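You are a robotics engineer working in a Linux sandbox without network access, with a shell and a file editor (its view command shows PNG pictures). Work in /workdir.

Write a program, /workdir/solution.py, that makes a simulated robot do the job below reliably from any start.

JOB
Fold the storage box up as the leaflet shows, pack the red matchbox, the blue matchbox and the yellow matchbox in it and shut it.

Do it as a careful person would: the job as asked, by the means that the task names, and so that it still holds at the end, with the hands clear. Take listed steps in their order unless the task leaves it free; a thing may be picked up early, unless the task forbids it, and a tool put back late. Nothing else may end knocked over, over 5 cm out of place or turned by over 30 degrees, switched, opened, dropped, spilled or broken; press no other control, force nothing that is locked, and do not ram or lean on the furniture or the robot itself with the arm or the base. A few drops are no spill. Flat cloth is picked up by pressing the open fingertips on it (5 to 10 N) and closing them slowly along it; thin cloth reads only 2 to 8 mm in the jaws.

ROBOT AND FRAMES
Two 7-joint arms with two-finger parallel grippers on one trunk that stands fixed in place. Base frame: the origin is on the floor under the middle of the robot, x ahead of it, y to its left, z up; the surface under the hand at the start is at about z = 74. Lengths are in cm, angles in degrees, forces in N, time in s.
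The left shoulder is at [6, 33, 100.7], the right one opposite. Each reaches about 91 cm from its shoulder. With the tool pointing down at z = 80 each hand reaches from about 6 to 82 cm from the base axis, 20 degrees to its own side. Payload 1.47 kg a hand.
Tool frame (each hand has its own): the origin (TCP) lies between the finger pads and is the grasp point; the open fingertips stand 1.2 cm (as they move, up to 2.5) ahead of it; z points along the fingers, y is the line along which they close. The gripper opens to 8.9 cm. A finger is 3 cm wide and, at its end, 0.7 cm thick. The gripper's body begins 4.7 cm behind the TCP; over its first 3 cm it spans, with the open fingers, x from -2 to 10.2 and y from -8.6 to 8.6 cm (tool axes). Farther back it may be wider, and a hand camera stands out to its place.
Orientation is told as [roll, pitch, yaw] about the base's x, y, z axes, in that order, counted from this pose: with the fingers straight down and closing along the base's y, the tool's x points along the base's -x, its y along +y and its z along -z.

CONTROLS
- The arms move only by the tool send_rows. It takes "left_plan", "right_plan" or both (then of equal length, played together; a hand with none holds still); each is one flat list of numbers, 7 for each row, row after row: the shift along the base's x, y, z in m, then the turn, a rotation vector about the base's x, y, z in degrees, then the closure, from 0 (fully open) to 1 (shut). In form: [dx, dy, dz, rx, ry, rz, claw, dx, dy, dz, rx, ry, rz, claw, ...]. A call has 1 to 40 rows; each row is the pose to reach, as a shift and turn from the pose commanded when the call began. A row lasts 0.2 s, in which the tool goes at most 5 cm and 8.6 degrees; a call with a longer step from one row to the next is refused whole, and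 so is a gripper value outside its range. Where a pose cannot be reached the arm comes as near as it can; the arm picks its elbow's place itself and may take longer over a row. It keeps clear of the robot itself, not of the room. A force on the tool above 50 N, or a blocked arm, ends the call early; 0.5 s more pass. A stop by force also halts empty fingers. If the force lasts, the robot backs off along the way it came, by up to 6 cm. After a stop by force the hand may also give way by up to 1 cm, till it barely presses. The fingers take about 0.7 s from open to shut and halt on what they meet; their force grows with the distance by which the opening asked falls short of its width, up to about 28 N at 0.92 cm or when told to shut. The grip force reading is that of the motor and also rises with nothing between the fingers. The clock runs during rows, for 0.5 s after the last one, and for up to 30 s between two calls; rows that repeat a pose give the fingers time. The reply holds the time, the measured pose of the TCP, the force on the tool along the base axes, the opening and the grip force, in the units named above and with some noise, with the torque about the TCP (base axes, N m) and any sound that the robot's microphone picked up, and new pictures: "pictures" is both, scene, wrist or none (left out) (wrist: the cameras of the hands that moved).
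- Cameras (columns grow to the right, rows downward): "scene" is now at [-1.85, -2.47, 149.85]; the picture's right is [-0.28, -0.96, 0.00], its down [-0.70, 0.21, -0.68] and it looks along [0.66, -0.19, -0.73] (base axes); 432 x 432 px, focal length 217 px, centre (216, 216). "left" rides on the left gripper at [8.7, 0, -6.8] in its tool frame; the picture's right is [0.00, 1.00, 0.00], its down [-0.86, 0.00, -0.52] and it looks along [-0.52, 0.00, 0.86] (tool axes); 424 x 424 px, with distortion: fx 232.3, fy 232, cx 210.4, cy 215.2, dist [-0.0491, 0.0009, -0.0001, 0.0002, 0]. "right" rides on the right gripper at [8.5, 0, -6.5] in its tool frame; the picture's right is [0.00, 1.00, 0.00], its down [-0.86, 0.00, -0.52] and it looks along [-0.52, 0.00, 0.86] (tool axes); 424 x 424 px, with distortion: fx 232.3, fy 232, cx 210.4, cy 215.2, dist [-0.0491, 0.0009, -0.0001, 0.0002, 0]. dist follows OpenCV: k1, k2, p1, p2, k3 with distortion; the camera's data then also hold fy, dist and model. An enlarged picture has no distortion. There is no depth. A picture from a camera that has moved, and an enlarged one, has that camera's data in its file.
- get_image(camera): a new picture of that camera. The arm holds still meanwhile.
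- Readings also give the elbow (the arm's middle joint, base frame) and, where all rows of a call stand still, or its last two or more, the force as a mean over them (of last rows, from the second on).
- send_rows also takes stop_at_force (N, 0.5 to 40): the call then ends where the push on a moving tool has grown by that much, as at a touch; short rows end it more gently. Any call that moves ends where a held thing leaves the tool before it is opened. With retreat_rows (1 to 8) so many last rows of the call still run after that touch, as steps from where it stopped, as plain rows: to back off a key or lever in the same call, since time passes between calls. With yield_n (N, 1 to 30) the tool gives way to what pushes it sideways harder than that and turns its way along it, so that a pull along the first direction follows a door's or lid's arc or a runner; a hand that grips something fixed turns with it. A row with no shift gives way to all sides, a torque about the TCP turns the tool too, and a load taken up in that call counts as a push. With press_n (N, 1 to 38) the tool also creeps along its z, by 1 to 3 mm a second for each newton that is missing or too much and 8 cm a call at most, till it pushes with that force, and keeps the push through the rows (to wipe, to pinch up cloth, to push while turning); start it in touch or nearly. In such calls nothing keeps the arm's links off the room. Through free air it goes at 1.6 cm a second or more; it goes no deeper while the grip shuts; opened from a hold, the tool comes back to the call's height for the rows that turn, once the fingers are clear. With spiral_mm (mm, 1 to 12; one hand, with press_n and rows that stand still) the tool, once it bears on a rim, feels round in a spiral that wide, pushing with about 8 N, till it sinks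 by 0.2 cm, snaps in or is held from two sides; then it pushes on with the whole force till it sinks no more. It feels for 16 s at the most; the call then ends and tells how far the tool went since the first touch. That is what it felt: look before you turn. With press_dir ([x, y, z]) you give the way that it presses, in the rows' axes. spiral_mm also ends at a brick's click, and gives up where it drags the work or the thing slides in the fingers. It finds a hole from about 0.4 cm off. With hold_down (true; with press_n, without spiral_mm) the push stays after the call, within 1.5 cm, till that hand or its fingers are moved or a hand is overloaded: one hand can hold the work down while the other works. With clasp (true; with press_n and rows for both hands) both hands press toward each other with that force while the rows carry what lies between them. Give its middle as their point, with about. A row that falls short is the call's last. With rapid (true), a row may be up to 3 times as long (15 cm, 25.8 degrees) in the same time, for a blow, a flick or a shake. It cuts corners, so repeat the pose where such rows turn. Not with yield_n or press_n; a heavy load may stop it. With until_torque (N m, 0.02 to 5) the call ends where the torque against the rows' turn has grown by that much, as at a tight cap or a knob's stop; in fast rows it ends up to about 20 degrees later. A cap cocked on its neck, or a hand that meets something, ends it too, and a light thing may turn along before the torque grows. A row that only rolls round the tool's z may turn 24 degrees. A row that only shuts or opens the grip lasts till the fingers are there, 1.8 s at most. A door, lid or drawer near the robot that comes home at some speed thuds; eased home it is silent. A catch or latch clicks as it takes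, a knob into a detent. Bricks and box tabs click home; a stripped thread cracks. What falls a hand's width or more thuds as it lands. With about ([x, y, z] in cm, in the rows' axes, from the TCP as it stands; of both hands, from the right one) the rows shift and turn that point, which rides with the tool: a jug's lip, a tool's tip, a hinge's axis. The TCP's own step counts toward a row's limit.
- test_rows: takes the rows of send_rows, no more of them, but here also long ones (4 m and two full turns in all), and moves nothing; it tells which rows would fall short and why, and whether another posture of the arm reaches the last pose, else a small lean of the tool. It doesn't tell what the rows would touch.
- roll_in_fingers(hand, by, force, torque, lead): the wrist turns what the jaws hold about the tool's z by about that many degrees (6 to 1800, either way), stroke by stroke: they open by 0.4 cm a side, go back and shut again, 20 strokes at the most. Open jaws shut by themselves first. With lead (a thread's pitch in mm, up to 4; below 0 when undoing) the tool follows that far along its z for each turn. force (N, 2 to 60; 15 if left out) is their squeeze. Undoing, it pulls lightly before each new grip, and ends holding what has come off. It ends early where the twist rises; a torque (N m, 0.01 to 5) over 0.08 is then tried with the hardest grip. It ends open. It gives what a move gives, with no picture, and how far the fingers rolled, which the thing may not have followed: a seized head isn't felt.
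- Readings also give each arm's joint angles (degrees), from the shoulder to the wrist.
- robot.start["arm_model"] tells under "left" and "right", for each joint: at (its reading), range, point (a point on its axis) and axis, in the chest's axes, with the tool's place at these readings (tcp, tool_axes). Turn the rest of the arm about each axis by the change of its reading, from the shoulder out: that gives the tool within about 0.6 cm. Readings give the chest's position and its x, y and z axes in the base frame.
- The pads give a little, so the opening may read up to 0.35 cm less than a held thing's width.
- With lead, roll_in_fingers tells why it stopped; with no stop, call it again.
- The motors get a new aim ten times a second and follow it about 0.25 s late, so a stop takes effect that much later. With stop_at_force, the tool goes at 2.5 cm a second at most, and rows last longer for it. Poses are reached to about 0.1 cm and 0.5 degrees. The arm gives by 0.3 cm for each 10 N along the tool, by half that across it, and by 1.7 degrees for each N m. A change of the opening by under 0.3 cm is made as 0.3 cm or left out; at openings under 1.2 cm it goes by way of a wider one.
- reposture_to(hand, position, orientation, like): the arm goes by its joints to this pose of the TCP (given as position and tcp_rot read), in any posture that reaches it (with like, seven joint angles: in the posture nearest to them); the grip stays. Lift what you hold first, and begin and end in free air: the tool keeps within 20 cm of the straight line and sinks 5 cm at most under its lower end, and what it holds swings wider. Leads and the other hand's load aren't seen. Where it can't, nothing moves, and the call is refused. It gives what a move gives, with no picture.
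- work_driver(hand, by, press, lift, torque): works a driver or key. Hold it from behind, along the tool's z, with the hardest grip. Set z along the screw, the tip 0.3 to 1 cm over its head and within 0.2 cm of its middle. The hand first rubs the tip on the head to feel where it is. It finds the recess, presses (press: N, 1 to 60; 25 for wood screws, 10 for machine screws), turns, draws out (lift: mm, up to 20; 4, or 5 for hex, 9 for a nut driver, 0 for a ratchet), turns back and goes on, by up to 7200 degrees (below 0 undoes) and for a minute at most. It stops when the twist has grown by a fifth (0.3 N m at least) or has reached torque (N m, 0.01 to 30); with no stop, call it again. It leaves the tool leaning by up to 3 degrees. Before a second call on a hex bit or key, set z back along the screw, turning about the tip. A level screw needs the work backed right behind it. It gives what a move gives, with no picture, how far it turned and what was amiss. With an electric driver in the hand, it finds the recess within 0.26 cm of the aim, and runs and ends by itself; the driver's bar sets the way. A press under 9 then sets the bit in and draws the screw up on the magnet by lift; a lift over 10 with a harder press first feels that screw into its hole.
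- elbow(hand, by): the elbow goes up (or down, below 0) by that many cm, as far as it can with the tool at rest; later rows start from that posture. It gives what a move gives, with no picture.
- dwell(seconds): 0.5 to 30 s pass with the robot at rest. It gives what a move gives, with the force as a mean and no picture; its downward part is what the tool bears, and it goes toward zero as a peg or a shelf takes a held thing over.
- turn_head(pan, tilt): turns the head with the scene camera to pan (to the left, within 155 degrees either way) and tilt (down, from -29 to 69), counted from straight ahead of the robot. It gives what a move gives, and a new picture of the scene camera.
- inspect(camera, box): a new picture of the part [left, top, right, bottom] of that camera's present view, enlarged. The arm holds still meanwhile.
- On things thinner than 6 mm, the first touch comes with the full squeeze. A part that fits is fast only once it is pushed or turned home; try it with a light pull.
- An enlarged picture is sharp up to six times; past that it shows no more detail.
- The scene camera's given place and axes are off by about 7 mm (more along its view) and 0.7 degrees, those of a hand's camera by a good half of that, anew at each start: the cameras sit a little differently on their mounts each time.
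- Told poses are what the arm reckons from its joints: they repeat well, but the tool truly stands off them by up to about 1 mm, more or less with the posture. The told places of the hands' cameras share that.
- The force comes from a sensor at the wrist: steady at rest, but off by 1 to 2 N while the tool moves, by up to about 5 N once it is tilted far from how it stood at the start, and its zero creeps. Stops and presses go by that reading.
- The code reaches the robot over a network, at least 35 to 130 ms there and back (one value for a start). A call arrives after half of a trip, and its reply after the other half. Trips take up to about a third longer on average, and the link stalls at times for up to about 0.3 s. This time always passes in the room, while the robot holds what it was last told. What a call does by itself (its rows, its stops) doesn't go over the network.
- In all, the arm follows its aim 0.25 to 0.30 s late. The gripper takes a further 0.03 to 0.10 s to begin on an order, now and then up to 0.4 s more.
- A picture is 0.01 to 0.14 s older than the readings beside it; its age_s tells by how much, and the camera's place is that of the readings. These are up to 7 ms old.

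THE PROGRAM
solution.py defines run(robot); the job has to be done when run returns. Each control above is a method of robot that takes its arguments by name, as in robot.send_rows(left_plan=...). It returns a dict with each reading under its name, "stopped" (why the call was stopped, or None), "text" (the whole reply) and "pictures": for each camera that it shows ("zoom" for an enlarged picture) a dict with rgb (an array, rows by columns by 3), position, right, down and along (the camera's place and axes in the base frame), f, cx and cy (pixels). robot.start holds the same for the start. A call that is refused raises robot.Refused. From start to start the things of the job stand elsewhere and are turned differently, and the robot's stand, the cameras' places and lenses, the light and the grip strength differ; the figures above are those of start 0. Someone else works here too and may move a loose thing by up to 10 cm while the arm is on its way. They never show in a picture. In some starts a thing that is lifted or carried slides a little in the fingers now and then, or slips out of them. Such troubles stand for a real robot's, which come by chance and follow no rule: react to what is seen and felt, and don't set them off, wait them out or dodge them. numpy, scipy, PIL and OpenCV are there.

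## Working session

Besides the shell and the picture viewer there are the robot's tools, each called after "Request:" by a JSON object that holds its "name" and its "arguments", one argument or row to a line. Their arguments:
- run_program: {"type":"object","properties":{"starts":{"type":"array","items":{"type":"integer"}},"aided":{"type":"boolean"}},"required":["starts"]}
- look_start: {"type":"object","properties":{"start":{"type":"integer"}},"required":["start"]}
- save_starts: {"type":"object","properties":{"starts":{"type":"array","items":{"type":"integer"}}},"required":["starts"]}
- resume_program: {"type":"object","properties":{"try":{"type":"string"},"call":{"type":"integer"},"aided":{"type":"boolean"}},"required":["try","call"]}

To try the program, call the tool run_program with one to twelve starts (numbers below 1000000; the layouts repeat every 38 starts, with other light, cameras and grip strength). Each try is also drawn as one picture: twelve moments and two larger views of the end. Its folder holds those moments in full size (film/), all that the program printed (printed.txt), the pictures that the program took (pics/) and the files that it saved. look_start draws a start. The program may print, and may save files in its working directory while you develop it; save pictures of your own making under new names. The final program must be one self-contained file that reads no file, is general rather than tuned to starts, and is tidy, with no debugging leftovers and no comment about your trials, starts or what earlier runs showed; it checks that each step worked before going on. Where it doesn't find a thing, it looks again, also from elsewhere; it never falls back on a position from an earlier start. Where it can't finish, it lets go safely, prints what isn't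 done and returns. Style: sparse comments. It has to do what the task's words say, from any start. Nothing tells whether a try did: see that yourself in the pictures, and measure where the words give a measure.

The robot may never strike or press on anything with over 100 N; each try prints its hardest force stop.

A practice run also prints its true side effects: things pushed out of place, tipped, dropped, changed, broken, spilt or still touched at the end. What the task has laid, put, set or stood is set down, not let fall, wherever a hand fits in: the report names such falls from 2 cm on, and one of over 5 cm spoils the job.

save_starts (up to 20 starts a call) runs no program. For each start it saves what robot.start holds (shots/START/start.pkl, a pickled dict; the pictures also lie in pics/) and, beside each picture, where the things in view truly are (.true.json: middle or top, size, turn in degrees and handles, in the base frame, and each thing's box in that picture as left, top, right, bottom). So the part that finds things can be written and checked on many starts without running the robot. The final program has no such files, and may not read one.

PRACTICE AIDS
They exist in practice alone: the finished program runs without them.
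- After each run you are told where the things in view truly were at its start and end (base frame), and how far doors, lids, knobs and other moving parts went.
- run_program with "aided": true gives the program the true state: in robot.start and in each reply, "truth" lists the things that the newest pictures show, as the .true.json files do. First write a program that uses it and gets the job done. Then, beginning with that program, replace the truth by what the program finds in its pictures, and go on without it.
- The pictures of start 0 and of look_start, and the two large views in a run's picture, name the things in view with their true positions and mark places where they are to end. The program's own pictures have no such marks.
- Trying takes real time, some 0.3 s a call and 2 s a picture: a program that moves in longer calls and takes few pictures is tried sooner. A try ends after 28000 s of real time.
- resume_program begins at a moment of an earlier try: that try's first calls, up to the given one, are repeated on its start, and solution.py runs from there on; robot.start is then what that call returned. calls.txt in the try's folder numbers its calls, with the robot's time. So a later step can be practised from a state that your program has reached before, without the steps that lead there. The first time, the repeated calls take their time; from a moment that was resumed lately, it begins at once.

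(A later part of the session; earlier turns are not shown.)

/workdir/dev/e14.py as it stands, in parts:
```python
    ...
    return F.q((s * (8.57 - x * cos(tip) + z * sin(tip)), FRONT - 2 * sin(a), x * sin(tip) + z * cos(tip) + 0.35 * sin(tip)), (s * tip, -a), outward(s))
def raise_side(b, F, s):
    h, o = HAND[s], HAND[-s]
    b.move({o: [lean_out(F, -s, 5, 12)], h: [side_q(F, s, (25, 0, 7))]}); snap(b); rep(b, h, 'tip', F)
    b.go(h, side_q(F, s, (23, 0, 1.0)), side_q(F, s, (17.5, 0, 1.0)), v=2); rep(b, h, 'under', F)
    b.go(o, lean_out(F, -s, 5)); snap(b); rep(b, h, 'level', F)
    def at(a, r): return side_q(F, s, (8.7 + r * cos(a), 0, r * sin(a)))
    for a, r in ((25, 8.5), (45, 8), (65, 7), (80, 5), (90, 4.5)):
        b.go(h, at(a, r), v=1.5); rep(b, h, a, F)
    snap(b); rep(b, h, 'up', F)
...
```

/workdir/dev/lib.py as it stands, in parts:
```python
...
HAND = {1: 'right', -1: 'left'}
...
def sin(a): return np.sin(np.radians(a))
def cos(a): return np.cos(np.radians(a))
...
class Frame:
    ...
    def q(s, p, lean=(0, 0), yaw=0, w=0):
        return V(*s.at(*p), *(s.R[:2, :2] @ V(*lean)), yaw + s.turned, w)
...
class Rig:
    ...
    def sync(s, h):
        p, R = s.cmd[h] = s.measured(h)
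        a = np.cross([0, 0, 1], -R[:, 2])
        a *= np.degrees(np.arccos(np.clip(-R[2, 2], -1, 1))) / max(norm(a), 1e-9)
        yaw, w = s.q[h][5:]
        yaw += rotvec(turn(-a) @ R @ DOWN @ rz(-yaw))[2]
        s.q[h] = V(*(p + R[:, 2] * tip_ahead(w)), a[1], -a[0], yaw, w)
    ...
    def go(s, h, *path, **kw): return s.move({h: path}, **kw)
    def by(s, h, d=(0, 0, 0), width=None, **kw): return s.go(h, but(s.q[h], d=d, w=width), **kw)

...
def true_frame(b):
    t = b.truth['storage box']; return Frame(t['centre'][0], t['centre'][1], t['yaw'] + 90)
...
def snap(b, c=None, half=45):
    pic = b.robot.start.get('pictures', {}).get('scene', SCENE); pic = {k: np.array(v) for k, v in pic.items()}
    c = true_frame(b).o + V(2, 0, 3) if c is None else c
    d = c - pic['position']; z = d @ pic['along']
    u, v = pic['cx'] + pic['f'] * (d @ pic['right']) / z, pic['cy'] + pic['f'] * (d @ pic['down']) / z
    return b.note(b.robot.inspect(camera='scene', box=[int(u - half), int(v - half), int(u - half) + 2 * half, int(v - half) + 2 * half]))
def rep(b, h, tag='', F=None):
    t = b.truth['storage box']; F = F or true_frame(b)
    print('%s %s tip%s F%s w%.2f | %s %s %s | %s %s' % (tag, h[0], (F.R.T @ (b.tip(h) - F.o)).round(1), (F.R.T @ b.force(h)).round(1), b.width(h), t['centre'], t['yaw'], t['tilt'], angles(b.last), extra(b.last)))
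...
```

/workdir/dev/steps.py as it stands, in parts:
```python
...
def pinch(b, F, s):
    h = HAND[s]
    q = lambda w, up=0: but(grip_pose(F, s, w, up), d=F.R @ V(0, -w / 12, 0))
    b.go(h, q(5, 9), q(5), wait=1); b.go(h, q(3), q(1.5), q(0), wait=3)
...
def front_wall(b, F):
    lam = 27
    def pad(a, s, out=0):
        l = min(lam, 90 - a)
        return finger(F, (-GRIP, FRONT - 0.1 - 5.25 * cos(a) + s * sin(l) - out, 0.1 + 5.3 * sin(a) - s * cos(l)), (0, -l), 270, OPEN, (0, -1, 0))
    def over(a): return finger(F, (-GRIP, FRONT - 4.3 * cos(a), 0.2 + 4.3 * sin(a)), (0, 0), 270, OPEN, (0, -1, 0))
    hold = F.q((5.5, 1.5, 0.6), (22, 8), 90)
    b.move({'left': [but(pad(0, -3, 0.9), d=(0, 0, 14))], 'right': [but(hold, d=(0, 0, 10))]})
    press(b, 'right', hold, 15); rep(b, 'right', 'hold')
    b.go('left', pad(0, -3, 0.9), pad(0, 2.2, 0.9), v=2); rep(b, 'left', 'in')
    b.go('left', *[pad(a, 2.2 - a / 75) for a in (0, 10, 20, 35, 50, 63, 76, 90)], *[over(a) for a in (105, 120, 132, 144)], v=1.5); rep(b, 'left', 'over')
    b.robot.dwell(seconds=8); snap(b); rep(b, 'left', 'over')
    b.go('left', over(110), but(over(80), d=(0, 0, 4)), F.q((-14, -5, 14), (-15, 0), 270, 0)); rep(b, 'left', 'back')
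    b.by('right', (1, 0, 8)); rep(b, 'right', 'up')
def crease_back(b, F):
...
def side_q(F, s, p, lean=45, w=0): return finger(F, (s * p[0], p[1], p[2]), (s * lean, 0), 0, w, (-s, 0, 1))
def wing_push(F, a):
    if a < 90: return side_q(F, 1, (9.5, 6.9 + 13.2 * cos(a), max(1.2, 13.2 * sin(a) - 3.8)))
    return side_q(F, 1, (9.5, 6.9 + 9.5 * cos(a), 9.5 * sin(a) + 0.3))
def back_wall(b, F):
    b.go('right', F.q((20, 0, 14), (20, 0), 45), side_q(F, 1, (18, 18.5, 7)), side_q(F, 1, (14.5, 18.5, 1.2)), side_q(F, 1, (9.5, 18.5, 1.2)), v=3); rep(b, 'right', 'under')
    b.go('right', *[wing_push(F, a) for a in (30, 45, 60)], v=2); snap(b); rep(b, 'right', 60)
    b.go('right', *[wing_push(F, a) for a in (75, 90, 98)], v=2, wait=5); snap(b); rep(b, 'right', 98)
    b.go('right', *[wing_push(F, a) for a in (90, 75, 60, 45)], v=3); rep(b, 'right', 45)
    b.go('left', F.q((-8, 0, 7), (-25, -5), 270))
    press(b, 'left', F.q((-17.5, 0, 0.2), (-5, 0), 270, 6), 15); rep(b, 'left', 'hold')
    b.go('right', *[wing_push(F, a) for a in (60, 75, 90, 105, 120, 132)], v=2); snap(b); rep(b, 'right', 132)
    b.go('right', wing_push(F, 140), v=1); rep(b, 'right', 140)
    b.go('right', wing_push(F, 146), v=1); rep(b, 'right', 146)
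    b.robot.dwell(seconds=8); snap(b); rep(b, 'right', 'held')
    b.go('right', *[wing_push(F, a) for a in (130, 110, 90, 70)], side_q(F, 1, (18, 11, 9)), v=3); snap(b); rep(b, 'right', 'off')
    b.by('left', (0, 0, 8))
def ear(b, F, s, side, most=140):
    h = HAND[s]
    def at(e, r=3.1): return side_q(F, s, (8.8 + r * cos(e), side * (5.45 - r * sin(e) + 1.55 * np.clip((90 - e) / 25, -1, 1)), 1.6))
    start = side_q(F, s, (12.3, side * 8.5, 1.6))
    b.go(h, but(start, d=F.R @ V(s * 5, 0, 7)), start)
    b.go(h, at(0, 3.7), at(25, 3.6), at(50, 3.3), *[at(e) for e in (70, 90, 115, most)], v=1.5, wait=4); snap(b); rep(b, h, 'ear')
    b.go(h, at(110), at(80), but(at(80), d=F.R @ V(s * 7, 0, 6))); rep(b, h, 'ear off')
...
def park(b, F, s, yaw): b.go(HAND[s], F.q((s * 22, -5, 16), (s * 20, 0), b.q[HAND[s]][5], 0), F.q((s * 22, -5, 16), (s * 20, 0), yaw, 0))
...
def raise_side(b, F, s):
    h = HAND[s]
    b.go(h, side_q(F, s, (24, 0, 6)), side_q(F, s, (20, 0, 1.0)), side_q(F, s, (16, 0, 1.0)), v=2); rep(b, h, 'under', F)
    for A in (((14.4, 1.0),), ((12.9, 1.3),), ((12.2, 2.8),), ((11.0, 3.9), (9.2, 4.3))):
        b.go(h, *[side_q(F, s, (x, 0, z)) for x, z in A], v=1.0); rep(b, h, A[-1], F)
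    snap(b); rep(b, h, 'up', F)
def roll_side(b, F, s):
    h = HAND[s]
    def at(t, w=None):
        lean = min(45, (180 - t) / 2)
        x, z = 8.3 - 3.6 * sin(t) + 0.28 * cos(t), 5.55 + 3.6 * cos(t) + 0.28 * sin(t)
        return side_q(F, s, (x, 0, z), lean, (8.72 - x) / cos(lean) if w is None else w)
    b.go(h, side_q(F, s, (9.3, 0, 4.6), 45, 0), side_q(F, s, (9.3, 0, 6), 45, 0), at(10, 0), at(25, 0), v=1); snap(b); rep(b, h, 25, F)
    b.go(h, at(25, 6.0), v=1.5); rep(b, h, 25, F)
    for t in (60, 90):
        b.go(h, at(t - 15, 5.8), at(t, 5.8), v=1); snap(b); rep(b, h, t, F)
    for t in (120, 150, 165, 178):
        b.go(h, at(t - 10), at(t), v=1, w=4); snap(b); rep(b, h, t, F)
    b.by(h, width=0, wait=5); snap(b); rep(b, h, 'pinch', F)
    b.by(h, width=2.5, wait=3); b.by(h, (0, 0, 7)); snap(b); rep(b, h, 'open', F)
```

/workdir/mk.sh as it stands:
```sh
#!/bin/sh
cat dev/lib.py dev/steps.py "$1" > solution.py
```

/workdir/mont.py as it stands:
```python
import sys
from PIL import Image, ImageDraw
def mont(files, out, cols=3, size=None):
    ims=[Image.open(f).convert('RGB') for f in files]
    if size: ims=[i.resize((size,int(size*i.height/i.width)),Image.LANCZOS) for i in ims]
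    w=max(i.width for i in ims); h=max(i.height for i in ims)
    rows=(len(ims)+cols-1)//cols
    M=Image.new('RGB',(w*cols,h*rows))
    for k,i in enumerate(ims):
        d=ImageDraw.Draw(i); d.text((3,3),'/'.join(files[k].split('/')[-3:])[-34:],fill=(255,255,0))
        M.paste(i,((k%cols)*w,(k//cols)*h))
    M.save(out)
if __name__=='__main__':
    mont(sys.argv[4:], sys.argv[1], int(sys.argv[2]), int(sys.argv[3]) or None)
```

Request:
{"name": "resume_program", "arguments": {
  "try": "020_start0",
  "call": 72,
  "aided": true
}}

```text
start 0: the program ran to its end; ended at 167 s after 30 calls; force stops 0; side effects: keepsake front is still touched; keepsake right inner is still touched; picture: runs/025_start0/film.png
truly, at the start (base frame, cm): storage box middle [48.3, -33.9, 74.1], turned -85.0 degrees; red matchbox middle [58.5, -11.3, 74.8], turned -7.0 degrees; storage box inside top [48.7, -33.9, 74.2], turned -85.0 degrees; blue matchbox middle [66.4, -51.8, 74.8], turned -1.0 degrees; yellow matchbox middle [74.0, -3.6, 74.8], turned -108.0 degrees; short paste brush middle [59.4, 1.5, 83.6], turned -90.0 degrees; yellow little drawer middle [51.0, 10.5, 79.2], turned 0.0 degrees; glue pot middle [58.5, 1.5, 77.3], turned -90.0 degrees; red little drawer middle [64.5, 10.0, 79.2], turned -86.0 degrees; storage box right wall top middle [49.5, -48.1, 74.1], turned to 0.0 degrees (shut 90.0, open 0.0); storage box right front ear middle [41.4, -45.2, 74.1], turned to -0.0 degrees (shut 90.0, open 0.0); storage box right inner wall middle [49.8, -51.0, 74.1], turned to 0.0 degrees (shut 90.0, open 0.0); storage box right outer wall middle [49.3, -45.2, 74.1], turned to -0.0 degrees (shut 90.0, open 0.0); storage box right back ear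 middle [57.1, -43.9, 74.1], turned to 0.0 degrees (shut 90.0, open 0.0); storage box front wall middle [40.3, -34.6, 74.1], turned to 0.0 degrees (shut 90.0, open 0.0); storage box left inner wall middle [46.9, -16.9, 74.1], turned to 0.0 degrees (shut 90.0, open 0.0)
truly, at the end (base frame, cm): storage box middle [44.1, -26.0, 74.2], turned -89.0 degrees; storage box inside top [44.5, -26.0, 74.3], turned -89.0 degrees; blue matchbox middle [66.4, -51.8, 74.8], turned -1.0 degrees; yellow matchbox middle [74.0, -3.6, 74.8], turned -108.0 degrees; storage box right wall top middle [44.2, -34.1, 79.6], turned to 46.6 degrees (shut 90.0, open 0.0); storage box right inner wall middle [44.1, -31.2, 79.5], turned to 45.6 degrees (shut 90.0, open 0.0); storage box front wall middle [38.5, -26.0, 76.8], turned to 85.0 degrees (shut 90.0, open 0.0); storage box right outer wall middle [44.2, -34.4, 76.8], turned to 93.6 degrees (shut 90.0, open 0.0); storage box right back ear middle [48.3, -33.7, 77.3], turned to 104.2 degrees (shut 90.0, open 0.0); storage box right front ear middle [40.4, -32.9, 76.8], turned to 129.5 degrees (shut 90.0, open 0.0); storage box left front ear middle [38.4, -15.4, 76.8], turned to 0.2 degrees (shut 90.0, open 0.0); storage box right lid wing middle [53.1, -35.7, 84.3], turned to 7.5 degrees (shut 90.0, open 0.0); storage box left outer wall middle [44.0, -14.7, 74.3], turned to 0.7 degrees (shut 90.0, open 0.0); storage box back wall middle [50.4, -25.9, 76.7], turned to 69.0 degrees (shut 90.0, open 0.0); storage box lid middle [53.2, -26.0, 84.1], turned to 0.5 degrees (shut 90.0, open 0.0); storage box left wall top middle [44.0, -11.7, 74.3], turned to 1.2 degrees (shut 90.0, open 0.0)
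truly, parts that move: storage box right wall top turns from 90 (shut) to 0 (open) degrees: 0 at the start, 0 to 54.6 on the way, 46.6 at the end; storage box right front ear turns from 90 (shut) to 0 (open) degrees: -0 at the start, -0 to 158.1 on the way, 129.5 at the end; storage box right inner wall turns from 90 (shut) to 0 (open) degrees: 0 at the start, 0 to 45.6 on the way, 45.6 at the end; storage box right outer wall turns from 90 (shut) to 0 (open) degrees: -0 at the start, -0 to 93.6 on the way, 93.6 at the end; storage box right back ear turns from 90 (shut) to 0 (open) degrees: 0 at the start, 0 to 152 on the way, 104.2 at the end; storage box front wall turns from 90 (shut) to 0 (open) degrees: 0 at the start, 0 to 89.7 on the way, 85 at the end; storage box left inner wall turns from 90 (shut) to 0 (open) degrees: 0 at the start, 0 to 1 on the way, 1 at the end; storage box left front ear turns from 90 (shut) to 0 (open) degrees: 0.1 at the start, 0.1 to 0.2 on the way, 0.2 at the end
.1 -0.2  0.1] w0.00 | [44.1, -26.0, 74.1] -90.0 0 | BW=69 FW=85 L=1 RBE=152 RFE=75 RLW=8 
ear off r tip[16.2  3.1  7.6] F[-0.2  0.1  0.1] w0.00 | [44.0, -26.1, 74.1] -90.0 0 | BW=69 FW=85 LBE=-1 RBE=80 RFE=75 RLW=8 
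ear r tip[ 5.8 -2.8  1.6] F[-0.3  0.9  0. ] w0.00 | [44.0, -26.1, 74.1] -90.0 0 | BW=69 FW=85 LBE=-1 RBE=80 RFE=158 RLW=8 
ear off r tip[16.2 -3.   7.6] F[-0.3  0.5 -0.2] w0.00 | [44.0, -26.1, 74.1] -90.0 0 | BW=69 FW=85 LBE=-1 RBE=80 RFE=84 RLW=8 
tip r tip[24.9  0.   7. ] F[-0.2  0.2  0. ] w0.00 | [44.0, -26.0, 76.2] -90.0 9 | BW=69 FW=85 LBE=-1 LIW=1 LOW=2 LWT=6 RBE=80 RFE=84 
under r tip[17.4  0.   1. ] F[-0.2  0.  -0.1] w0.00 | [44.0, -25.9, 76.2] -91.0 10 | BW=69 FW=85 LBE=-1 LIW=1 LOW=2 LWT=6 RBE=80 RFE=84 
level r tip[17.4  0.   1. ] F[ 0.1  0.3 -0.3] w0.00 | [44.0, -26.1, 74.2] -90.0 1 | BW=69 FW=85 LBE=-1 LOW=1 LWT=1 RBE=80 RFE=84 RIW=8 RLW=8 ROW=15 RWT=9 
25 r tip[16.3  0.   3.6] F[-0.1  0.2 -0.5] w0.00 | [44.0, -26.1, 74.2] -90.0 1 | BW=69 FW=85 LBE=-1 LOW=1 LWT=1 RBE=80 RFE=84 RIW=8 RLW=8 ROW=30 RWT=8 
45 r tip[14.3 -0.   5.6] F[ 0.6 -0.1  0.1] w0.00 | [44.0, -26.0, 74.2] -90.0 1 | BW=69 FW=85 LBE=-1 LOW=1 LWT=1 RBE=80 RFE=84 RIW=6 RLW=8 ROW=49 RWT=7 
65 r tip[11.6 -0.   6.3] F[0.7 0.4 0. ] w0.00 | [44.0, -26.0, 74.2] -90.0 1 | BW=69 FW=85 LBE=-1 LOW=1 LWT=1 RBE=81 RFE=86 RIW=4 RLW=8 ROW=69 RWT=5 
80 r tip[ 9.5 -0.   5. ] F[ 0.5  0.3 -0.1] w0.00 | [44.0, -26.0, 74.2] -90.0 1 | BW=69 FW=85 LBE=-1 LOW=1 LWT=1 RBE=88 RFE=89 RIW=2 RLW=8 ROW=86 RWT=3 
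90 r tip[8.8 0.1 4.6] F[3.3 2.1 1.1] w0.00 | [44.0, -26.0, 74.2] -90.0 1 | BW=69 FW=85 LBE=-1 LOW=1 LWT=1 RBE=95 RFE=114 RIW=2 RLW=8 ROW=92 RWT=1 
up r tip[8.8 0.1 4.6] F[3.3 2.1 1.1] w0.00 | [44.0, -26.0, 74.2] -90.0 1 | BW=69 FW=85 LBE=-1 LOW=1 LWT=1 RBE=95 RFE=114 RIW=2 RLW=8 ROW=92 RWT=1 
0 r tip[8.6 0.  7.5] F[0.2 0.1 0.5] w0.00 | [44.1, -26.0, 74.2] -90.0 1 | BW=69 FW=85 LOW=1 LWT=1 RBE=91 RFE=90 RIW=4 RLW=8 ROW=90 RWT=4 
20 r tip[8.  0.  7.4] F[1.7 0.7 0. ] w0.00 | [44.1, -26.0, 74.2] -90.0 0 | BW=69 FW=85 LOW=1 LWT=1 RBE=93 RFE=101 RIW=9 RLW=8 ROW=91 RWT=12 
45 r tip[7.2 0.  7.1] F[2.  0.3 0.7] w0.00 | [44.1, -26.0, 74.2] -89.0 0 | BW=69 FW=85 LOW=1 LWT=1 RBE=98 RFE=120 RIW=13 RLW=8 ROW=93 RWT=26 
70 r tip[6.7 0.  6.4] F[1.7 0.7 4.1] w0.00 | [44.1, -26.0, 74.2] -89.0 0 | BW=69 FW=85 LOW=1 LWT=1 RBE=105 RFE=124 RIW=12 RLW=8 ROW=93 RWT=55 
90 r tip[6.6 0.1 5.9] F[ 1.  -1.7 10.7] w0.00 | [44.1, -26.0, 74.2] -89.0 0 | BW=69 FW=85 LOW=1 LWT=1 RBE=104 RFE=130 RIW=46 RLW=8 ROW=94 RWT=47
```

```bash
cd /workdir && ls runs/025_start0/pics | head -30; python3 mont.py tmp/m.png 4 380 $(ls runs/025_start0/pics/*zoom.png | tail -8)
```

```text
095_zoom.json
095_zoom.png
099_zoom.json
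099_zoom.png
104_zoom.json
104_zoom.png
108_zoom.json
108_zoom.png
111_zoom.json
111_zoom.png
118_zoom.json
118_zoom.png
120_zoom.json
120_zoom.png
122_zoom.json
122_zoom.png
124_zoom.json
124_zoom.png
126_zoom.json
126_zoom.png
128_zoom.json
128_zoom.png
```

View /workdir/tmp/m.png

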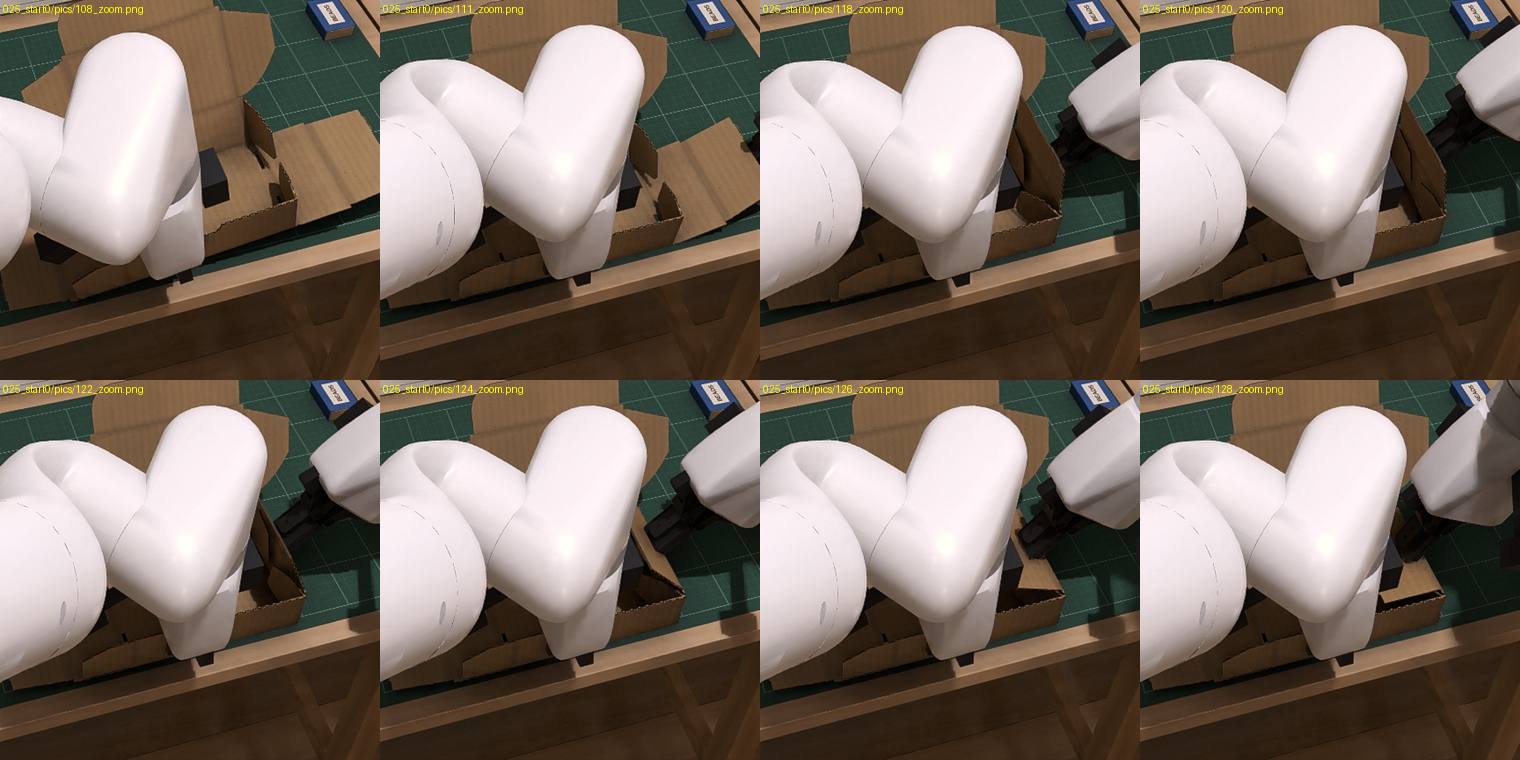

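```bash
cd /workdir && cut -c1-170 runs/020_start0/printed.txt; cut -c1-60 runs/020_start0/calls.txt | sed -n 16,72p | tr '\n' ';'
```

```text
hold r tip[5.5 1.5 0.7] F[-0.1 -4.3 15.3] w0.00 | [43.4, -26.2, 74.1] -89.0 0 |  
in l tip[-3.8 -6.7  0.2] F[ 1.  -0.1  0.7] w8.88 | [43.4, -26.2, 74.1] -89.0 0 |  
over l tip[-3.8  2.   2.9] F[-0.3 -0.5  2.4] w8.88 | [43.9, -26.1, 74.1] -91.0 0 | FW=136 
over l tip[-3.8  2.   2.9] F[-0.3 -0.5  2.4] w8.88 | [43.9, -26.1, 74.1] -91.0 0 | FW=136 
back l tip[-13.7  -6.   13.8] F[ 0.1 -0.1  0.4] w0.00 | [43.9, -26.1, 74.1] -91.0 0 | FW=80 
up r tip[5.5 2.2 8.2] F[-0.2  0.5  0.4] w0.00 | [43.9, -26.1, 74.1] -91.0 0 | FW=80 
pinch r tip[ 3.8 -5.3  2. ] F[-0.4 -0.9  3.7] w0.20 | [43.9, -26.1, 74.1] -91.0 0 | FW=90 
hold l tip[-6.   9.   0.7] F[-1.1 -1.9  5.2] w0.00 | [44.0, -26.1, 74.1] -91.0 0 | FW=90 
60 r tip[ 3.8 -1.6 10.9] F[ 0.3 -0.5  0.1] w0.20 | [46.7, -26.2, 78.8] -91.0 59 | BW=57 FW=68 L=1 LLW=1 
free r tip[ 3.8 -2.7 10.9] F[-0.5  0.2  0.1] w0.20 | [47.9, -26.2, 79.7] -91.0 44 | BW=36 FW=82 L=4 
down r tip[ 3.9 -5.4  2. ] F[-0.6  0.4  1.4] w0.20 | [44.0, -26.1, 74.1] -91.0 0 | BW=23 FW=90 
hold l tip[-6.  -0.1  0.7] F[-4.8 -4.9 14.9] w0.00 | [44.0, -26.1, 74.1] -91.0 0 | BW=23 FW=90 
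up r tip[ 3.7 -5.8  9. ] F[-0.2  0.3 -0.2] w3.00 | [44.1, -26.2, 74.1] -91.0 0 | BW=23 FW=80 LLW=1 
under r tip[10.6 18.1  1.3] F[4.2 2.6 0.5] w0.00 | [44.3, -26.2, 74.1] -89.0 0 | BW=23 FW=80 LLW=1 RLW=2 
60 r tip[10.2 12.7  7.6] F[ 0.7  1.3 -0.7] w0.00 | [44.5, -26.2, 74.2] -88.0 0 | BW=51 FW=80 L=5 LLW=1 LOW=1 RLW=20 
98 r tip[9.7 5.2 9.8] F[1.  1.9 1.4] w0.00 | [44.3, -26.3, 74.1] -89.0 0 | BW=94 FW=79 L=5 LLW=-3 LOW=1 RLW=19 
45 r tip[10.  15.6  5.5] F[ 0.1  0.6 -0.3] w0.00 | [44.3, -26.3, 74.1] -89.0 0 | BW=46 FW=79 L=1 LOW=1 RLW=8 
  SHORT left 1.05 0.3 
hold l tip[-17.3   0.3   0.2] F[-3.9 -3.4 15.1] w6.19 | [44.2, -26.0, 74.1] -90.0 0 | BW=45 L=1 LLW=-1 RLW=8 
132 r tip[9.6 0.4 7.3] F[ 0.1  0.9 -0.1] w0.00 | [44.0, -26.1, 74.1] -90.0 0 | LBE=-1 LLW=-1 RLW=14 
140 r tip[ 9.5 -0.5  6.4] F[-0.2  0.5  0.8] w0.00 | [44.0, -26.1, 74.1] -90.0 0 | LBE=-1 LLW=-1 RLW=13 
146 r tip[ 9.5 -1.1  5.6] F[-0.3  1.3  0.9] w0.00 | [44.0, -26.1, 74.1] -90.0 0 | LBE=-2 RBE=-1 RLW=17 
held r tip[ 9.5 -1.1  5.6] F[-0.3  1.3  0.9] w0.00 | [44.0, -26.1, 74.1] -90.0 0 | LBE=-2 RBE=-1 RLW=17 
off r tip[18.3 10.7  9. ] F[-0.3  0.1 -0.1] w0.00 | [44.0, -26.1, 74.1] -90.0 0 | LBE=-1 LLW=-1 RBE=-1 RLW=8 
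  STOP stopped in row 2 (left hand): the held thing left the tool; the commanded pose is now the measured one
pinch l tip[-3.7 -5.4  2. ] F[-0.2  0.3  0.5] w0.20 | [44.1, -26.0, 74.1] -90.0 0 | BW=78 FW=90 L=1 LBE=-1 RBE=-1 RLW=8 
ear r tip[6.5 1.7 1.6] F[0.2 0.1 0.6] w0.00 | [44.1, -26.0, 74.1] -90.0 0 | BW=79 FW=90 L=1 RBE=133 RLW=8 
ear off r tip[16.4  3.   7.6] F[-0.3  0.3  0. ] w0.00 | [44.0, -26.1, 74.1] -90.0 0 | BW=78 FW=90 RBE=70 RLW=8 
ear r tip[ 6.4 -2.   1.6] F[ 0.2  0.7 -0.3] w0.00 | [44.0, -26.1, 74.1] -90.0 0 | BW=78 FW=90 RBE=70 RFE=143 RLW=8 
ear off r tip[16.3 -3.2  7.6] F[-0.1  0.5  0. ] w0.00 | [44.1, -26.1, 74.1] -90.0 0 | BW=78 FW=90 LBE=-1 RBE=70 RFE=75 
 r tip[16.3 -3.2  7.6] F[-0.1  0.5  0. ] w0.00 | [44.1, -26.1, 74.1] -90.0 0 | BW=78 FW=90 LBE=-1 RBE=70 RFE=75 
16 25.2 s send_rows;17 33.4 s send_rows;18 34.6 s send_rows;19 36.1 s send_rows;20 37.3 s send_rows;21 39.9 s send_rows;22 43.6 s send_rows;23 52.1 s dwell;24 52.2 s inspect;25 55.0 s send_rows;26 56.3 s send_rows;27 58.5 s send_rows;28 60.3 s send_rows;29 62.3 s send_rows;30 63.9 s send_rows;31 65.2 s send_rows;32 70.6 s send_rows;33 70.6 s inspect;34 73.1 s send_rows;35 75.7 s send_rows;36 75.8 s inspect;37 78.4 s send_rows;38 79.9 s send_rows;39 81.1 s send_rows;40 82.6 s send_rows;41 83.6 s send_rows;42 83.6 s inspect;43 88.0 s send_rows;44 89.7 s send_rows;45 89.7 s inspect;46 92.3 s send_rows;47 92.4 s inspect;48 94.4 s send_rows;49 95.6 s send_rows;50 97.0 s send_rows;51 98.6 s send_rows;52 99.8 s send_rows;53 102.7 s send_rows;54 102.7 s inspect;55 103.7 s send_rows;56 104.5 s send_rows;57 113.1 s dwell;58 113.2 s inspect;59 115.8 s send_rows;60 115.8 s inspect;61 116.9 s send_rows;62 119.1 s send_rows;63 120.9 s send_rows;64 122.4 s send_rows;65 126.2 s send_rows;66 126.2 s inspect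;67 128.0 s send_rows;68 129.8 s send_rows;69 133.7 s send_rows;70 133.7 s inspect;71 135.3 s send_rows;72 135.4 s inspect;
```

```bash
cd /workdir && python3 - <<'EOF'
import re
s=open('dev/steps.py').read()
s=s.replace("for a in (105, 120, 132, 144)], v=1.5); rep(b, 'left', 'over')\n    b.robot.dwell(seconds=8)","for a in (105, 120, 132, 144, 153)], v=1.5); rep(b, 'left', 'over')\n    b.robot.dwell(seconds=12)")
old=s[s.index("    b.go('right', *[wing_push(F, a) for a in (60, 75, 90, 105, 120, 132)]"):s.index("    b.by('left', (0, 0, 8))\ndef ear")]
new='''    b.go('right', *[wing_push(F, a) for a in (60, 75, 90, 105)], *[wall_push(F, 1, a) for a in (105, 120, 135)], v=2); snap(b); rep(b, 'right', 135)
    for a in (145, 151, 156):
        b.go('right', wall_push(F, 1, a), v=1); snap(b); rep(b, 'right', a)
    b.robot.dwell(seconds=12); snap(b); rep(b, 'right', 'held')
    b.go('right', *[wall_push(F, 1, a) for a in (130, 110, 90, 70)], side_q(F, 1, (18, 11, 9)), v=3); snap(b); rep(b, 'right', 'off')
'''
s=s.replace(old,new)
s=s.replace("def back_wall(b, F):","def wall_push(F, s, a): return side_q(F, s, (5.5, 7.05 + 4.5 * cos(a), 4.5 * sin(a) + 0.2))\ndef back_wall(b, F):")
s=s[:s.index("def raise_side")]+open('dev/e14.py').read().split("def run")[0]
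open('dev/steps.py','w').write(s)
EOF
cat > dev/e15.py <<'EOF'
def run(robot):
    b = Rig(robot); F = true_frame(b)
    front_wall(b, F); F = true_frame(b)
    crease_back(b, F); F = true_frame(b)
    back_wall(b, F); F = true_frame(b)
    park(b, F, 1, 0); park(b, F, -1, 270); pinch(b, F, -1); snap(b); rep(b, 'left', 'pinch')
    ear(b, F, 1, 1, 165); ear(b, F, 1, -1, 162); snap(b); rep(b, 'left', 'ears')
EOF
./mk.sh dev/e15.py; cat dev/e11.py 2>/dev/null | tail -12
```

```text
def run(robot):
    b = Rig(robot); F = true_frame(b)
    front_wall(b, F)
    F = true_frame(b); crease_back(b, F); back_wall(b, true_frame(b))
    F = true_frame(b); pinch(b, F, -1); rep(b, 'left', 'pinch')
    ear(b, F, 1, 1); ear(b, F, 1, -1); snap(b); rep(b, 'right')
```

Request:
{"name": "resume_program", "arguments": {
  "try": "010_start0",
  "call": 16,
  "aided": true
}}

```text
start 0: the program ran to its end; ended at 151 s after 64 calls; force stops 0; side effects: keepsake front is still touched; picture: runs/026_start0/film.png
truly, at the start (base frame, cm): storage box middle [48.3, -33.9, 74.1], turned -85.0 degrees; red matchbox middle [58.5, -11.3, 74.8], turned -7.0 degrees; storage box inside top [48.7, -33.9, 74.2], turned -85.0 degrees; blue matchbox middle [66.4, -51.8, 74.8], turned -1.0 degrees; yellow matchbox middle [74.0, -3.6, 74.8], turned -108.0 degrees; short paste brush middle [59.4, 1.5, 83.6], turned -90.0 degrees; yellow little drawer middle [51.0, 10.5, 79.2], turned 0.0 degrees; glue pot middle [58.5, 1.5, 77.3], turned -90.0 degrees; red little drawer middle [64.5, 10.0, 79.2], turned -86.0 degrees; storage box right wall top middle [49.5, -48.1, 74.1], turned to 0.0 degrees (shut 90.0, open 0.0); storage box right front ear middle [41.4,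 -45.2, 74.1], turned to -0.0 degrees (shut 90.0, open 0.0); storage box right inner wall middle [49.8, -51.0, 74.1], turned to 0.0 degrees (shut 90.0, open 0.0); storage box right outer wall middle [49.3, -45.2, 74.1], turned to -0.0 degrees (shut 90.0, open 0.0); storage box right back ear middle [57.1, -43.9, 74.1], turned to 0.0 degrees (shut 90.0, open 0.0); storage box front wall middle [40.3, -34.6, 74.1], turned to 0.0 degrees (shut 90.0, open 0.0); storage box left inner wall middle [46.9, -16.9, 74.1], turned to 0.0 degrees (shut 90.0, open 0.0)
truly, at the end (base frame, cm): storage box middle [43.1, -26.1, 74.1], turned -93.0 degrees; red matchbox middle [58.5, -11.3, 74.8], turned -7.0 degrees; storage box inside top [43.5, -26.1, 74.2], turned -93.0 degrees; blue matchbox middle [66.4, -51.8, 74.8], turned -1.0 degrees; yellow matchbox middle [74.0, -3.6, 74.8], turned -108.0 degrees; storage box front wall middle [37.8, -25.8, 76.8], turned to 89.9 degrees (shut 90.0, open 0.0); storage box left front ear middle [38.3, -15.1, 76.6], turned to 0.2 degrees (shut 90.0, open 0.0); storage box right inner wall middle [42.3, -43.2, 74.1], turned to -0.0 degrees (shut 90.0, open 0.0); storage box left outer wall middle [43.7, -14.8, 74.1], turned to 0.2 degrees (shut 90.0, open 0.0); storage box right wall top middle [42.4, -40.3, 74.1], turned to 0.0 degrees (shut 90.0, open 0.0); storage box right front ear middle [39.7, -34.4, 76.6], turned to 86.2 degrees (shut 90.0, open 0.0); storage box right outer wall middle [42.6, -37.4, 74.1], turned to 0.1 degrees (shut 90.0, open 0.0); storage box back wall middle [49.2, -26.4, 76.7], turned to 75.6 degrees (shut 90.0, open 0.0); storage box left wall top middle [43.9, -11.9, 74.1], turned to -0.2 degrees (shut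 90.0, open 0.0); storage box right back ear middle [46.4, -34.9, 77.1], turned to 83.3 degrees (shut 90.0, open 0.0); storage box left back ear middle [49.9, -15.7, 76.5], turned to -7.4 degrees (shut 90.0, open 0.0)
truly, parts that move: storage box right wall top turns from 90 (shut) to 0 (open) degrees: 0 at the start, 0 to 0 on the way, 0 at the end; storage box right front ear turns from 90 (shut) to 0 (open) degrees: -0 at the start, -13 to 162.8 on the way, 86.2 at the end; storage box right inner wall turns from 90 (shut) to 0 (open) degrees: 0 at the start, 0 to 0 on the way, -0 at the end; storage box right outer wall turns from 90 (shut) to 0 (open) degrees: -0 at the start, -0 to 0.5 on the way, 0.1 at the end; storage box right back ear turns from 90 (shut) to 0 (open) degrees: 0 at the start, -18.5 to 157.9 on the way, 83.3 at the end; storage box front wall turns from 90 (shut) to 0 (open) degrees: 0 at the start, 0 to 144.1 on the way, 89.9 at the end; storage box left inner wall turns from 90 (shut) to 0 (open) degrees: 0 at the start, 0 to 0.2 on the way, 0.2 at the end; storage box right lid wing turns from 90 (shut) to 0 (open) degrees: 0.3 at the start, 0.3 to 19.6 on the way, 12.2 at the end
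 F[ 0.3 -1.3  0.5] w0.20 | [46.6, -26.1, 78.8] -91.0 59 | BW=58 FW=67 L=1 
free r tip[ 3.8 -2.7 10.9] F[-0.3  0.2 -0.2] w0.20 | [47.8, -26.1, 79.7] -91.0 43 | BW=35 FW=83 L=3 
down r tip[ 3.8 -5.4  2. ] F[-0.5  0.5  0. ] w0.20 | [43.8, -26.0, 74.1] -90.0 0 | BW=23 FW=90 
hold l tip[-6.  -0.   0.7] F[-4.3 -4.1 14.3] w0.00 | [43.8, -26.1, 74.1] -91.0 0 | BW=23 FW=90 
up r tip[ 3.8 -5.6  9.1] F[-0.2  0.6 -0.2] w3.00 | [43.8, -26.1, 74.1] -91.0 0 | BW=23 FW=86 
under r tip[10.6 18.1  1.4] F[4.8 2.8 1. ] w0.00 | [44.1, -26.1, 74.1] -89.0 0 | BW=24 FW=86 RLW=1 
60 r tip[10.1 12.5  7.7] F[ 0.4  0.8 -0.7] w0.00 | [44.3, -26.1, 74.2] -88.0 1 | BW=53 FW=86 L=4 LOW=1 RLW=18 
98 r tip[9.5 5.3 9.8] F[1.8 2.  0.6] w0.00 | [44.0, -26.2, 74.1] -90.0 0 | BW=93 FW=86 L=6 LLW=-3 LOW=1 RLW=20 
45 r tip[ 9.7 15.8  5.5] F[-0.1  0.6  0.4] w0.00 | [44.0, -26.2, 74.1] -90.0 0 | BW=46 FW=86 L=1 LOW=1 RLW=8 
  SHORT left 1.03 0.4 
hold l tip[-17.3   0.1   0.2] F[-4.3 -3.8 15.5] w6.24 | [43.8, -26.0, 74.1] -91.0 0 | BW=45 L=1 LLW=-1 RLW=8 
135 r tip[5.5 3.9 3.4] F[0.3 1.6 0.8] w0.00 | [43.7, -26.0, 74.1] -91.0 0 | BW=137 LLW=-1 RLW=7 
145 r tip[5.5 3.6 3. ] F[-1.4  3.1  4.9] w0.00 | [43.7, -26.0, 74.1] -91.0 0 | BW=142 LBE=-3 LLW=-1 RBE=-3 RLW=7 
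151 r tip[5.5 3.4 2.7] F[-1.4  3.6  8.4] w0.00 | [43.7, -26.0, 74.1] -91.0 0 | BW=146 LBE=-8 LLW=-1 RBE=-8 RLW=7 
156 r tip[5.5 3.2 2.5] F[-0.8  3.6 12.1] w0.00 | [43.7, -26.0, 74.1] -91.0 0 | BW=150 LBE=-15 LLW=-1 RBE=-15 RLW=7 
held r tip[5.3 4.  2.5] F[-0.9  3.6 12.1] w0.00 | [43.1, -26.1, 74.1] -93.0 0 | BW=150 LBE=-15 LLW=-1 RBE=-15 RLW=7 
off r tip[17.5 12.2  9. ] F[-0.1  0.3  0. ] w0.00 | [43.1, -26.1, 74.1] -93.0 0 | LBE=-7 LLW=-1 RBE=-6 RLW=8 
  STOP stopped in row 2 (left hand): the held thing left the tool; the commanded pose is now the measured one
pinch l tip[-3.8 -5.3  2. ] F[-0.2 -0.4  1. ] w0.20 | [43.1, -26.1, 74.1] -93.0 0 | BW=86 FW=90 L=1 LBE=-7 LLW=-1 
ear r tip[5.9 3.1 1.6] F[-0.1 -0.5 -0.2] w0.00 | [43.2, -26.0, 74.1] -93.0 0 | BW=76 FW=90 L=-1 RBE=158 RLW=12 
ear off r tip[16.3  3.   7.6] F[-0.2  0.5  0.2] w0.00 | [43.1, -26.1, 74.1] -93.0 0 | BW=76 FW=90 RBE=83 RLW=12 
ear r tip[ 5.8 -2.8  1.6] F[-0.3  0.9 -0.1] w0.00 | [43.1, -26.1, 74.1] -93.0 0 | BW=76 FW=90 RBE=83 RFE=163 RLW=12 
ear off r tip[16.3 -3.   7.6] F[-0.1  0.3  0. ] w0.00 | [43.1, -26.1, 74.1] -93.0 0 | BW=76 FW=90 LBE=-7 RBE=83 RFE=86 
ears l tip[-3.9 -5.3  2. ] F[-0.5 -0.   1.4] w0.20 | [43.1, -26.1, 74.1] -93.0 0 | BW=76 FW=90 LBE=-7 RBE=83 RFE=86
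```

```bash
cd /workdir && python3 - <<'EOF'
s=open('dev/steps.py').read()
s=s[:s.index("def roll_side")]+'''def nudge(b, F, s):
    h = HAND[s]
    b.go(h, side_q(F, s, (16, 11, 8)), side_q(F, s, (6.5, 11, 4.2)))
    b.go(h, side_q(F, s, (6.5, 6.75, 4.2)), v=1.5, wait=5); snap(b); rep(b, h, 'nudge', F)
    b.go(h, side_q(F, s, (6.5, 9, 4.2)), side_q(F, s, (16, 9, 8))); snap(b); rep(b, h, 'off', F)
def roll_side(b, F, s):
    h = HAND[s]
    def top(t, r=2.0, w=0): return side_q(F, s, (8.57 - r * sin(t) + 0.12 * cos(t), 0, 5.5 + r * cos(t) + 0.12 * sin(t)), 45, w)
    def vee(t, r=3.6):
        lean = min(45, (180 - t) / 2)
        x, z = 8.3 - r * sin(t) + 0.28 * cos(t), 5.55 + r * cos(t) + 0.28 * sin(t)
        return side_q(F, s, (x, 0, z), lean, (8.72 - x) / cos(lean))
    b.go(h, top(0), top(20), top(45), v=0.7); rep(b, h, 45, F)
    b.go(h, top(65), v=0.7); snap(b); rep(b, h, 65, F)
    b.go(h, top(65, 2, 5.0), v=0.7); rep(b, h, 65, F)
    b.go(h, top(80, 2.8, 5.4), vee(90), v=0.7); snap(b); rep(b, h, 90, F)
    for t in (110, 130, 150, 165, 178):
        b.go(h, vee(t - 8), vee(t), v=1, w=4); snap(b); rep(b, h, t, F)
    b.by(h, width=0, wait=5); snap(b); rep(b, h, 'pinch', F)
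    b.by(h, width=2.5, wait=3); b.by(h, (0, 0, 7)); snap(b); rep(b, h, 'open', F)
'''
s=s.replace("(80, 5), (90, 4.5))","(80, 7), (88, 7.4))")
open('dev/steps.py','w').write(s)
EOF
cat > dev/e16.py <<'EOF'
def run(robot):
    b = Rig(robot); F = Frame(43.1, -26.1, -3)
    b.q['left'][5:] = 270, 0; b.sync('left'); b.q['right'][5:] = 0, 0; b.sync('right')
    nudge(b, F, 1)
    raise_side(b, F, 1); roll_side(b, F, 1)
EOF
./mk.sh dev/e16.py; tail -1 runs/026_start0/calls.txt
```

```text
80 151.0 s inspect
```

Request:
{"name": "resume_program", "arguments": {
  "try": "026_start0",
  "call": 80,
  "aided": true
}}

```text
start 0: the program ran to its end; ended at 186 s after 38 calls; force stops 3, the hardest at 71 N; side effects: keepsake front is still touched; picture: runs/027_start0/film.png
truly, at the start (base frame, cm): storage box middle [48.3, -33.9, 74.1], turned -85.0 degrees; red matchbox middle [58.5, -11.3, 74.8], turned -7.0 degrees; storage box inside top [48.7, -33.9, 74.2], turned -85.0 degrees; blue matchbox middle [66.4, -51.8, 74.8], turned -1.0 degrees; yellow matchbox middle [74.0, -3.6, 74.8], turned -108.0 degrees; short paste brush middle [59.4, 1.5, 83.6], turned -90.0 degrees; yellow little drawer middle [51.0, 10.5, 79.2], turned 0.0 degrees; glue pot middle [58.5, 1.5, 77.3], turned -90.0 degrees; red little drawer middle [64.5, 10.0, 79.2], turned -86.0 degrees; storage box right wall top middle [49.5, -48.1, 74.1], turned to 0.0 degrees (shut 90.0, open 0.0); storage box right front ear middle [41.4, -45.2, 74.1], turned to -0.0 degrees (shut 90.0, open 0.0); storage box right inner wall middle [49.8, -51.0, 74.1], turned to 0.0 degrees (shut 90.0, open 0.0); storage box right outer wall middle [49.3, -45.2, 74.1], turned to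 -0.0 degrees (shut 90.0, open 0.0); storage box right back ear middle [57.1, -43.9, 74.1], turned to 0.0 degrees (shut 90.0, open 0.0); storage box front wall middle [40.3, -34.6, 74.1], turned to 0.0 degrees (shut 90.0, open 0.0); storage box left inner wall middle [46.9, -16.9, 74.1], turned to 0.0 degrees (shut 90.0, open 0.0)
truly, at the end (base frame, cm): storage box middle [43.5, -26.6, 74.1], turned -92.0 degrees; red matchbox middle [58.5, -11.3, 74.8], turned -7.0 degrees; storage box inside top [43.9, -26.6, 74.2], turned -92.0 degrees; blue matchbox middle [66.4, -51.8, 74.8], turned -1.0 degrees; yellow matchbox middle [74.0, -3.6, 74.8], turned -108.0 degrees; storage box front wall middle [38.0, -26.4, 76.8], turned to 86.3 degrees (shut 90.0, open 0.0); storage box left front ear middle [38.5, -15.7, 76.7], turned to 0.5 degrees (shut 90.0, open 0.0); storage box right lid wing middle [48.8, -36.2, 85.0], turned to 36.4 degrees (shut 90.0, open 0.0); storage box right inner wall middle [43.1, -36.6, 80.1], turned to 49.1 degrees (shut 90.0, open 0.0); storage box lid middle [50.4, -26.9, 84.6], turned to -1.2 degrees (shut 90.0, open 0.0); storage box left outer wall middle [44.0, -15.3, 74.2], turned to 0.7 degrees (shut 90.0, open 0.0); storage box tuck flap middle [51.5, -27.0, 92.2], turned to 0.5 degrees (shut 90.0, open 0.0); storage box right wall top middle [43.0, -38.7, 78.4], turned to 47.4 degrees (shut 90.0, open 0.0); storage box right back ear middle [46.5, -35.4, 76.9], turned to 83.3 degrees (shut 90.0, open 0.0); storage box right front ear middle [39.9, -35.0, 76.8], turned to 86.2 degrees (shut 90.0, open 0.0); storage box back wall middle [49.2, -26.9, 76.8], turned to 82.2 degrees (shut 90.0, open 0.0)
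truly, parts that move: storage box right wall top turns from 90 (shut) to 0 (open) degrees: 0 at the start, 0 to 100.1 on the way, 47.4 at the end; storage box right front ear turns from 90 (shut) to 0 (open) degrees: -0 at the start, -13 to 162.8 on the way, 86.2 at the end; storage box right inner wall turns from 90 (shut) to 0 (open) degrees: 0 at the start, 0 to 90.8 on the way, 49.1 at the end; storage box right outer wall turns from 90 (shut) to 0 (open) degrees: -0 at the start, -0 to 92.3 on the way, 48.3 at the end; storage box right back ear turns from 90 (shut) to 0 (open) degrees: 0 at the start, -18.5 to 157.9 on the way, 83.3 at the end; storage box front wall turns from 90 (shut) to 0 (open) degrees: 0 at the start, 0 to 144.1 on the way, 86.3 at the end; storage box left inner wall turns from 90 (shut) to 0 (open) degrees: 0 at the start, 0 to 0.2 on the way, 0.2 at the end; storage box right lid wing turns from 90 (shut) to 0 (open) degrees: 0.3 at the start, 0.3 to 62.9 on the way, 36.4 at the end
W=1 RBE=119 RFE=119 RIW=14 RLW=13 ROW=71 RWT=92 
110 r tip[6.7 0.  4. ] F[-0.7 -4.2 22.3] w5.52 | [43.1, -26.3, 74.1] -93.0 0 | BW=86 FW=86 L=-10 LOW=1 RBE=124 RFE=125 RIW=57 RLW=34 ROW=75 RWT=54 
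130 r tip[6.7 0.  4.1] F[ -7.1 -12.3  42.9] w5.15 | [43.2, -26.3, 74.1] -92.0 0 | BW=87 FW=87 L=-14 LOW=1 RBE=128 RFE=129 RIW=87 RLW=62 ROW=79 RWT=24 
  STOP stops so far: 1, the hardest at 57 N stopped in row 3 (right hand): the force on the tool passed its limit at 57 N (the readings are from after the stop); the commanded pose is now the measured one
150 r tip[6.4 0.2 4.4] F[-4.8 -3.1 14.9] w4.09 | [43.2, -26.3, 74.1] -93.0 0 | BW=86 FW=86 L=-2 LOW=1 LWT=1 RBE=88 RFE=126 RIW=72 RLW=63 ROW=77 stops so far: 1, the hardest at 57 N stopped in row 3 (right hand): the force on the tool passed its limit at 57 N (the readings are from after the stop); the commanded pose is now the measured one
  STOP stops so far: 2, the hardest at 68 N stopped in row 3 (right hand): the force on the tool passed its limit at 68 N (the readings are from after the stop); the commanded pose is now the measured one
165 r tip[6.  0.3 4.7] F[-0.6 -2.6 11.2] w2.49 | [43.4, -26.5, 74.1] -93.0 0 | BW=84 FW=86 L=-1 LOW=1 RBE=87 RFE=125 RIW=72 RLW=63 ROW=77 RWT=40 stops so far: 2, the hardest at 68 N stopped in row 3 (right hand): the force on the tool passed its limit at 68 N (the readings are from after the stop); the commanded pose is now the measured one
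  STOP stops so far: 3, the hardest at 71 N stopped in row 4 (right hand): the force on the tool passed its limit at 71 N (the readings are from after the stop); the commanded pose is now the measured one
178 r tip[5.9 0.5 4.9] F[-0.7 -2.6  9.2] w1.51 | [43.5, -26.6, 74.1] -93.0 0 | BW=82 FW=87 L=-1 LOW=1 RBE=87 RFE=124 RIW=70 RLW=49 ROW=76 RWT=42 stops so far: 3, the hardest at 71 N stopped in row 4 (right hand): the force on the tool passed its limit at 71 N (the readings are from after the stop); the commanded pose is now the measured one
  STOP stops so far: 3, the hardest at 71 N stopped in row 2 (right hand): the held thing left the tool; the commanded pose is now the measured one
pinch r tip[5.6 0.5 5.1] F[-7.3 -0.6  8. ] w0.00 | [43.5, -26.8, 74.1] -93.0 0 | BW=82 FW=86 L=-1 LOW=1 RBE=87 RFE=88 RIW=91 RLW=40 ROW=77 RWT=24 stops so far: 3, the hardest at 71 N
open r tip[ 6.   0.5 11.8] F[-0.3  0.5  0.3] w2.49 | [43.5, -26.6, 74.1] -92.0 0 | BW=82 FW=86 L=-1 LOW=1 RBE=83 RFE=86 RIW=49 RLW=36 RWT=47 stops so far: 3, the hardest at 71 N
```

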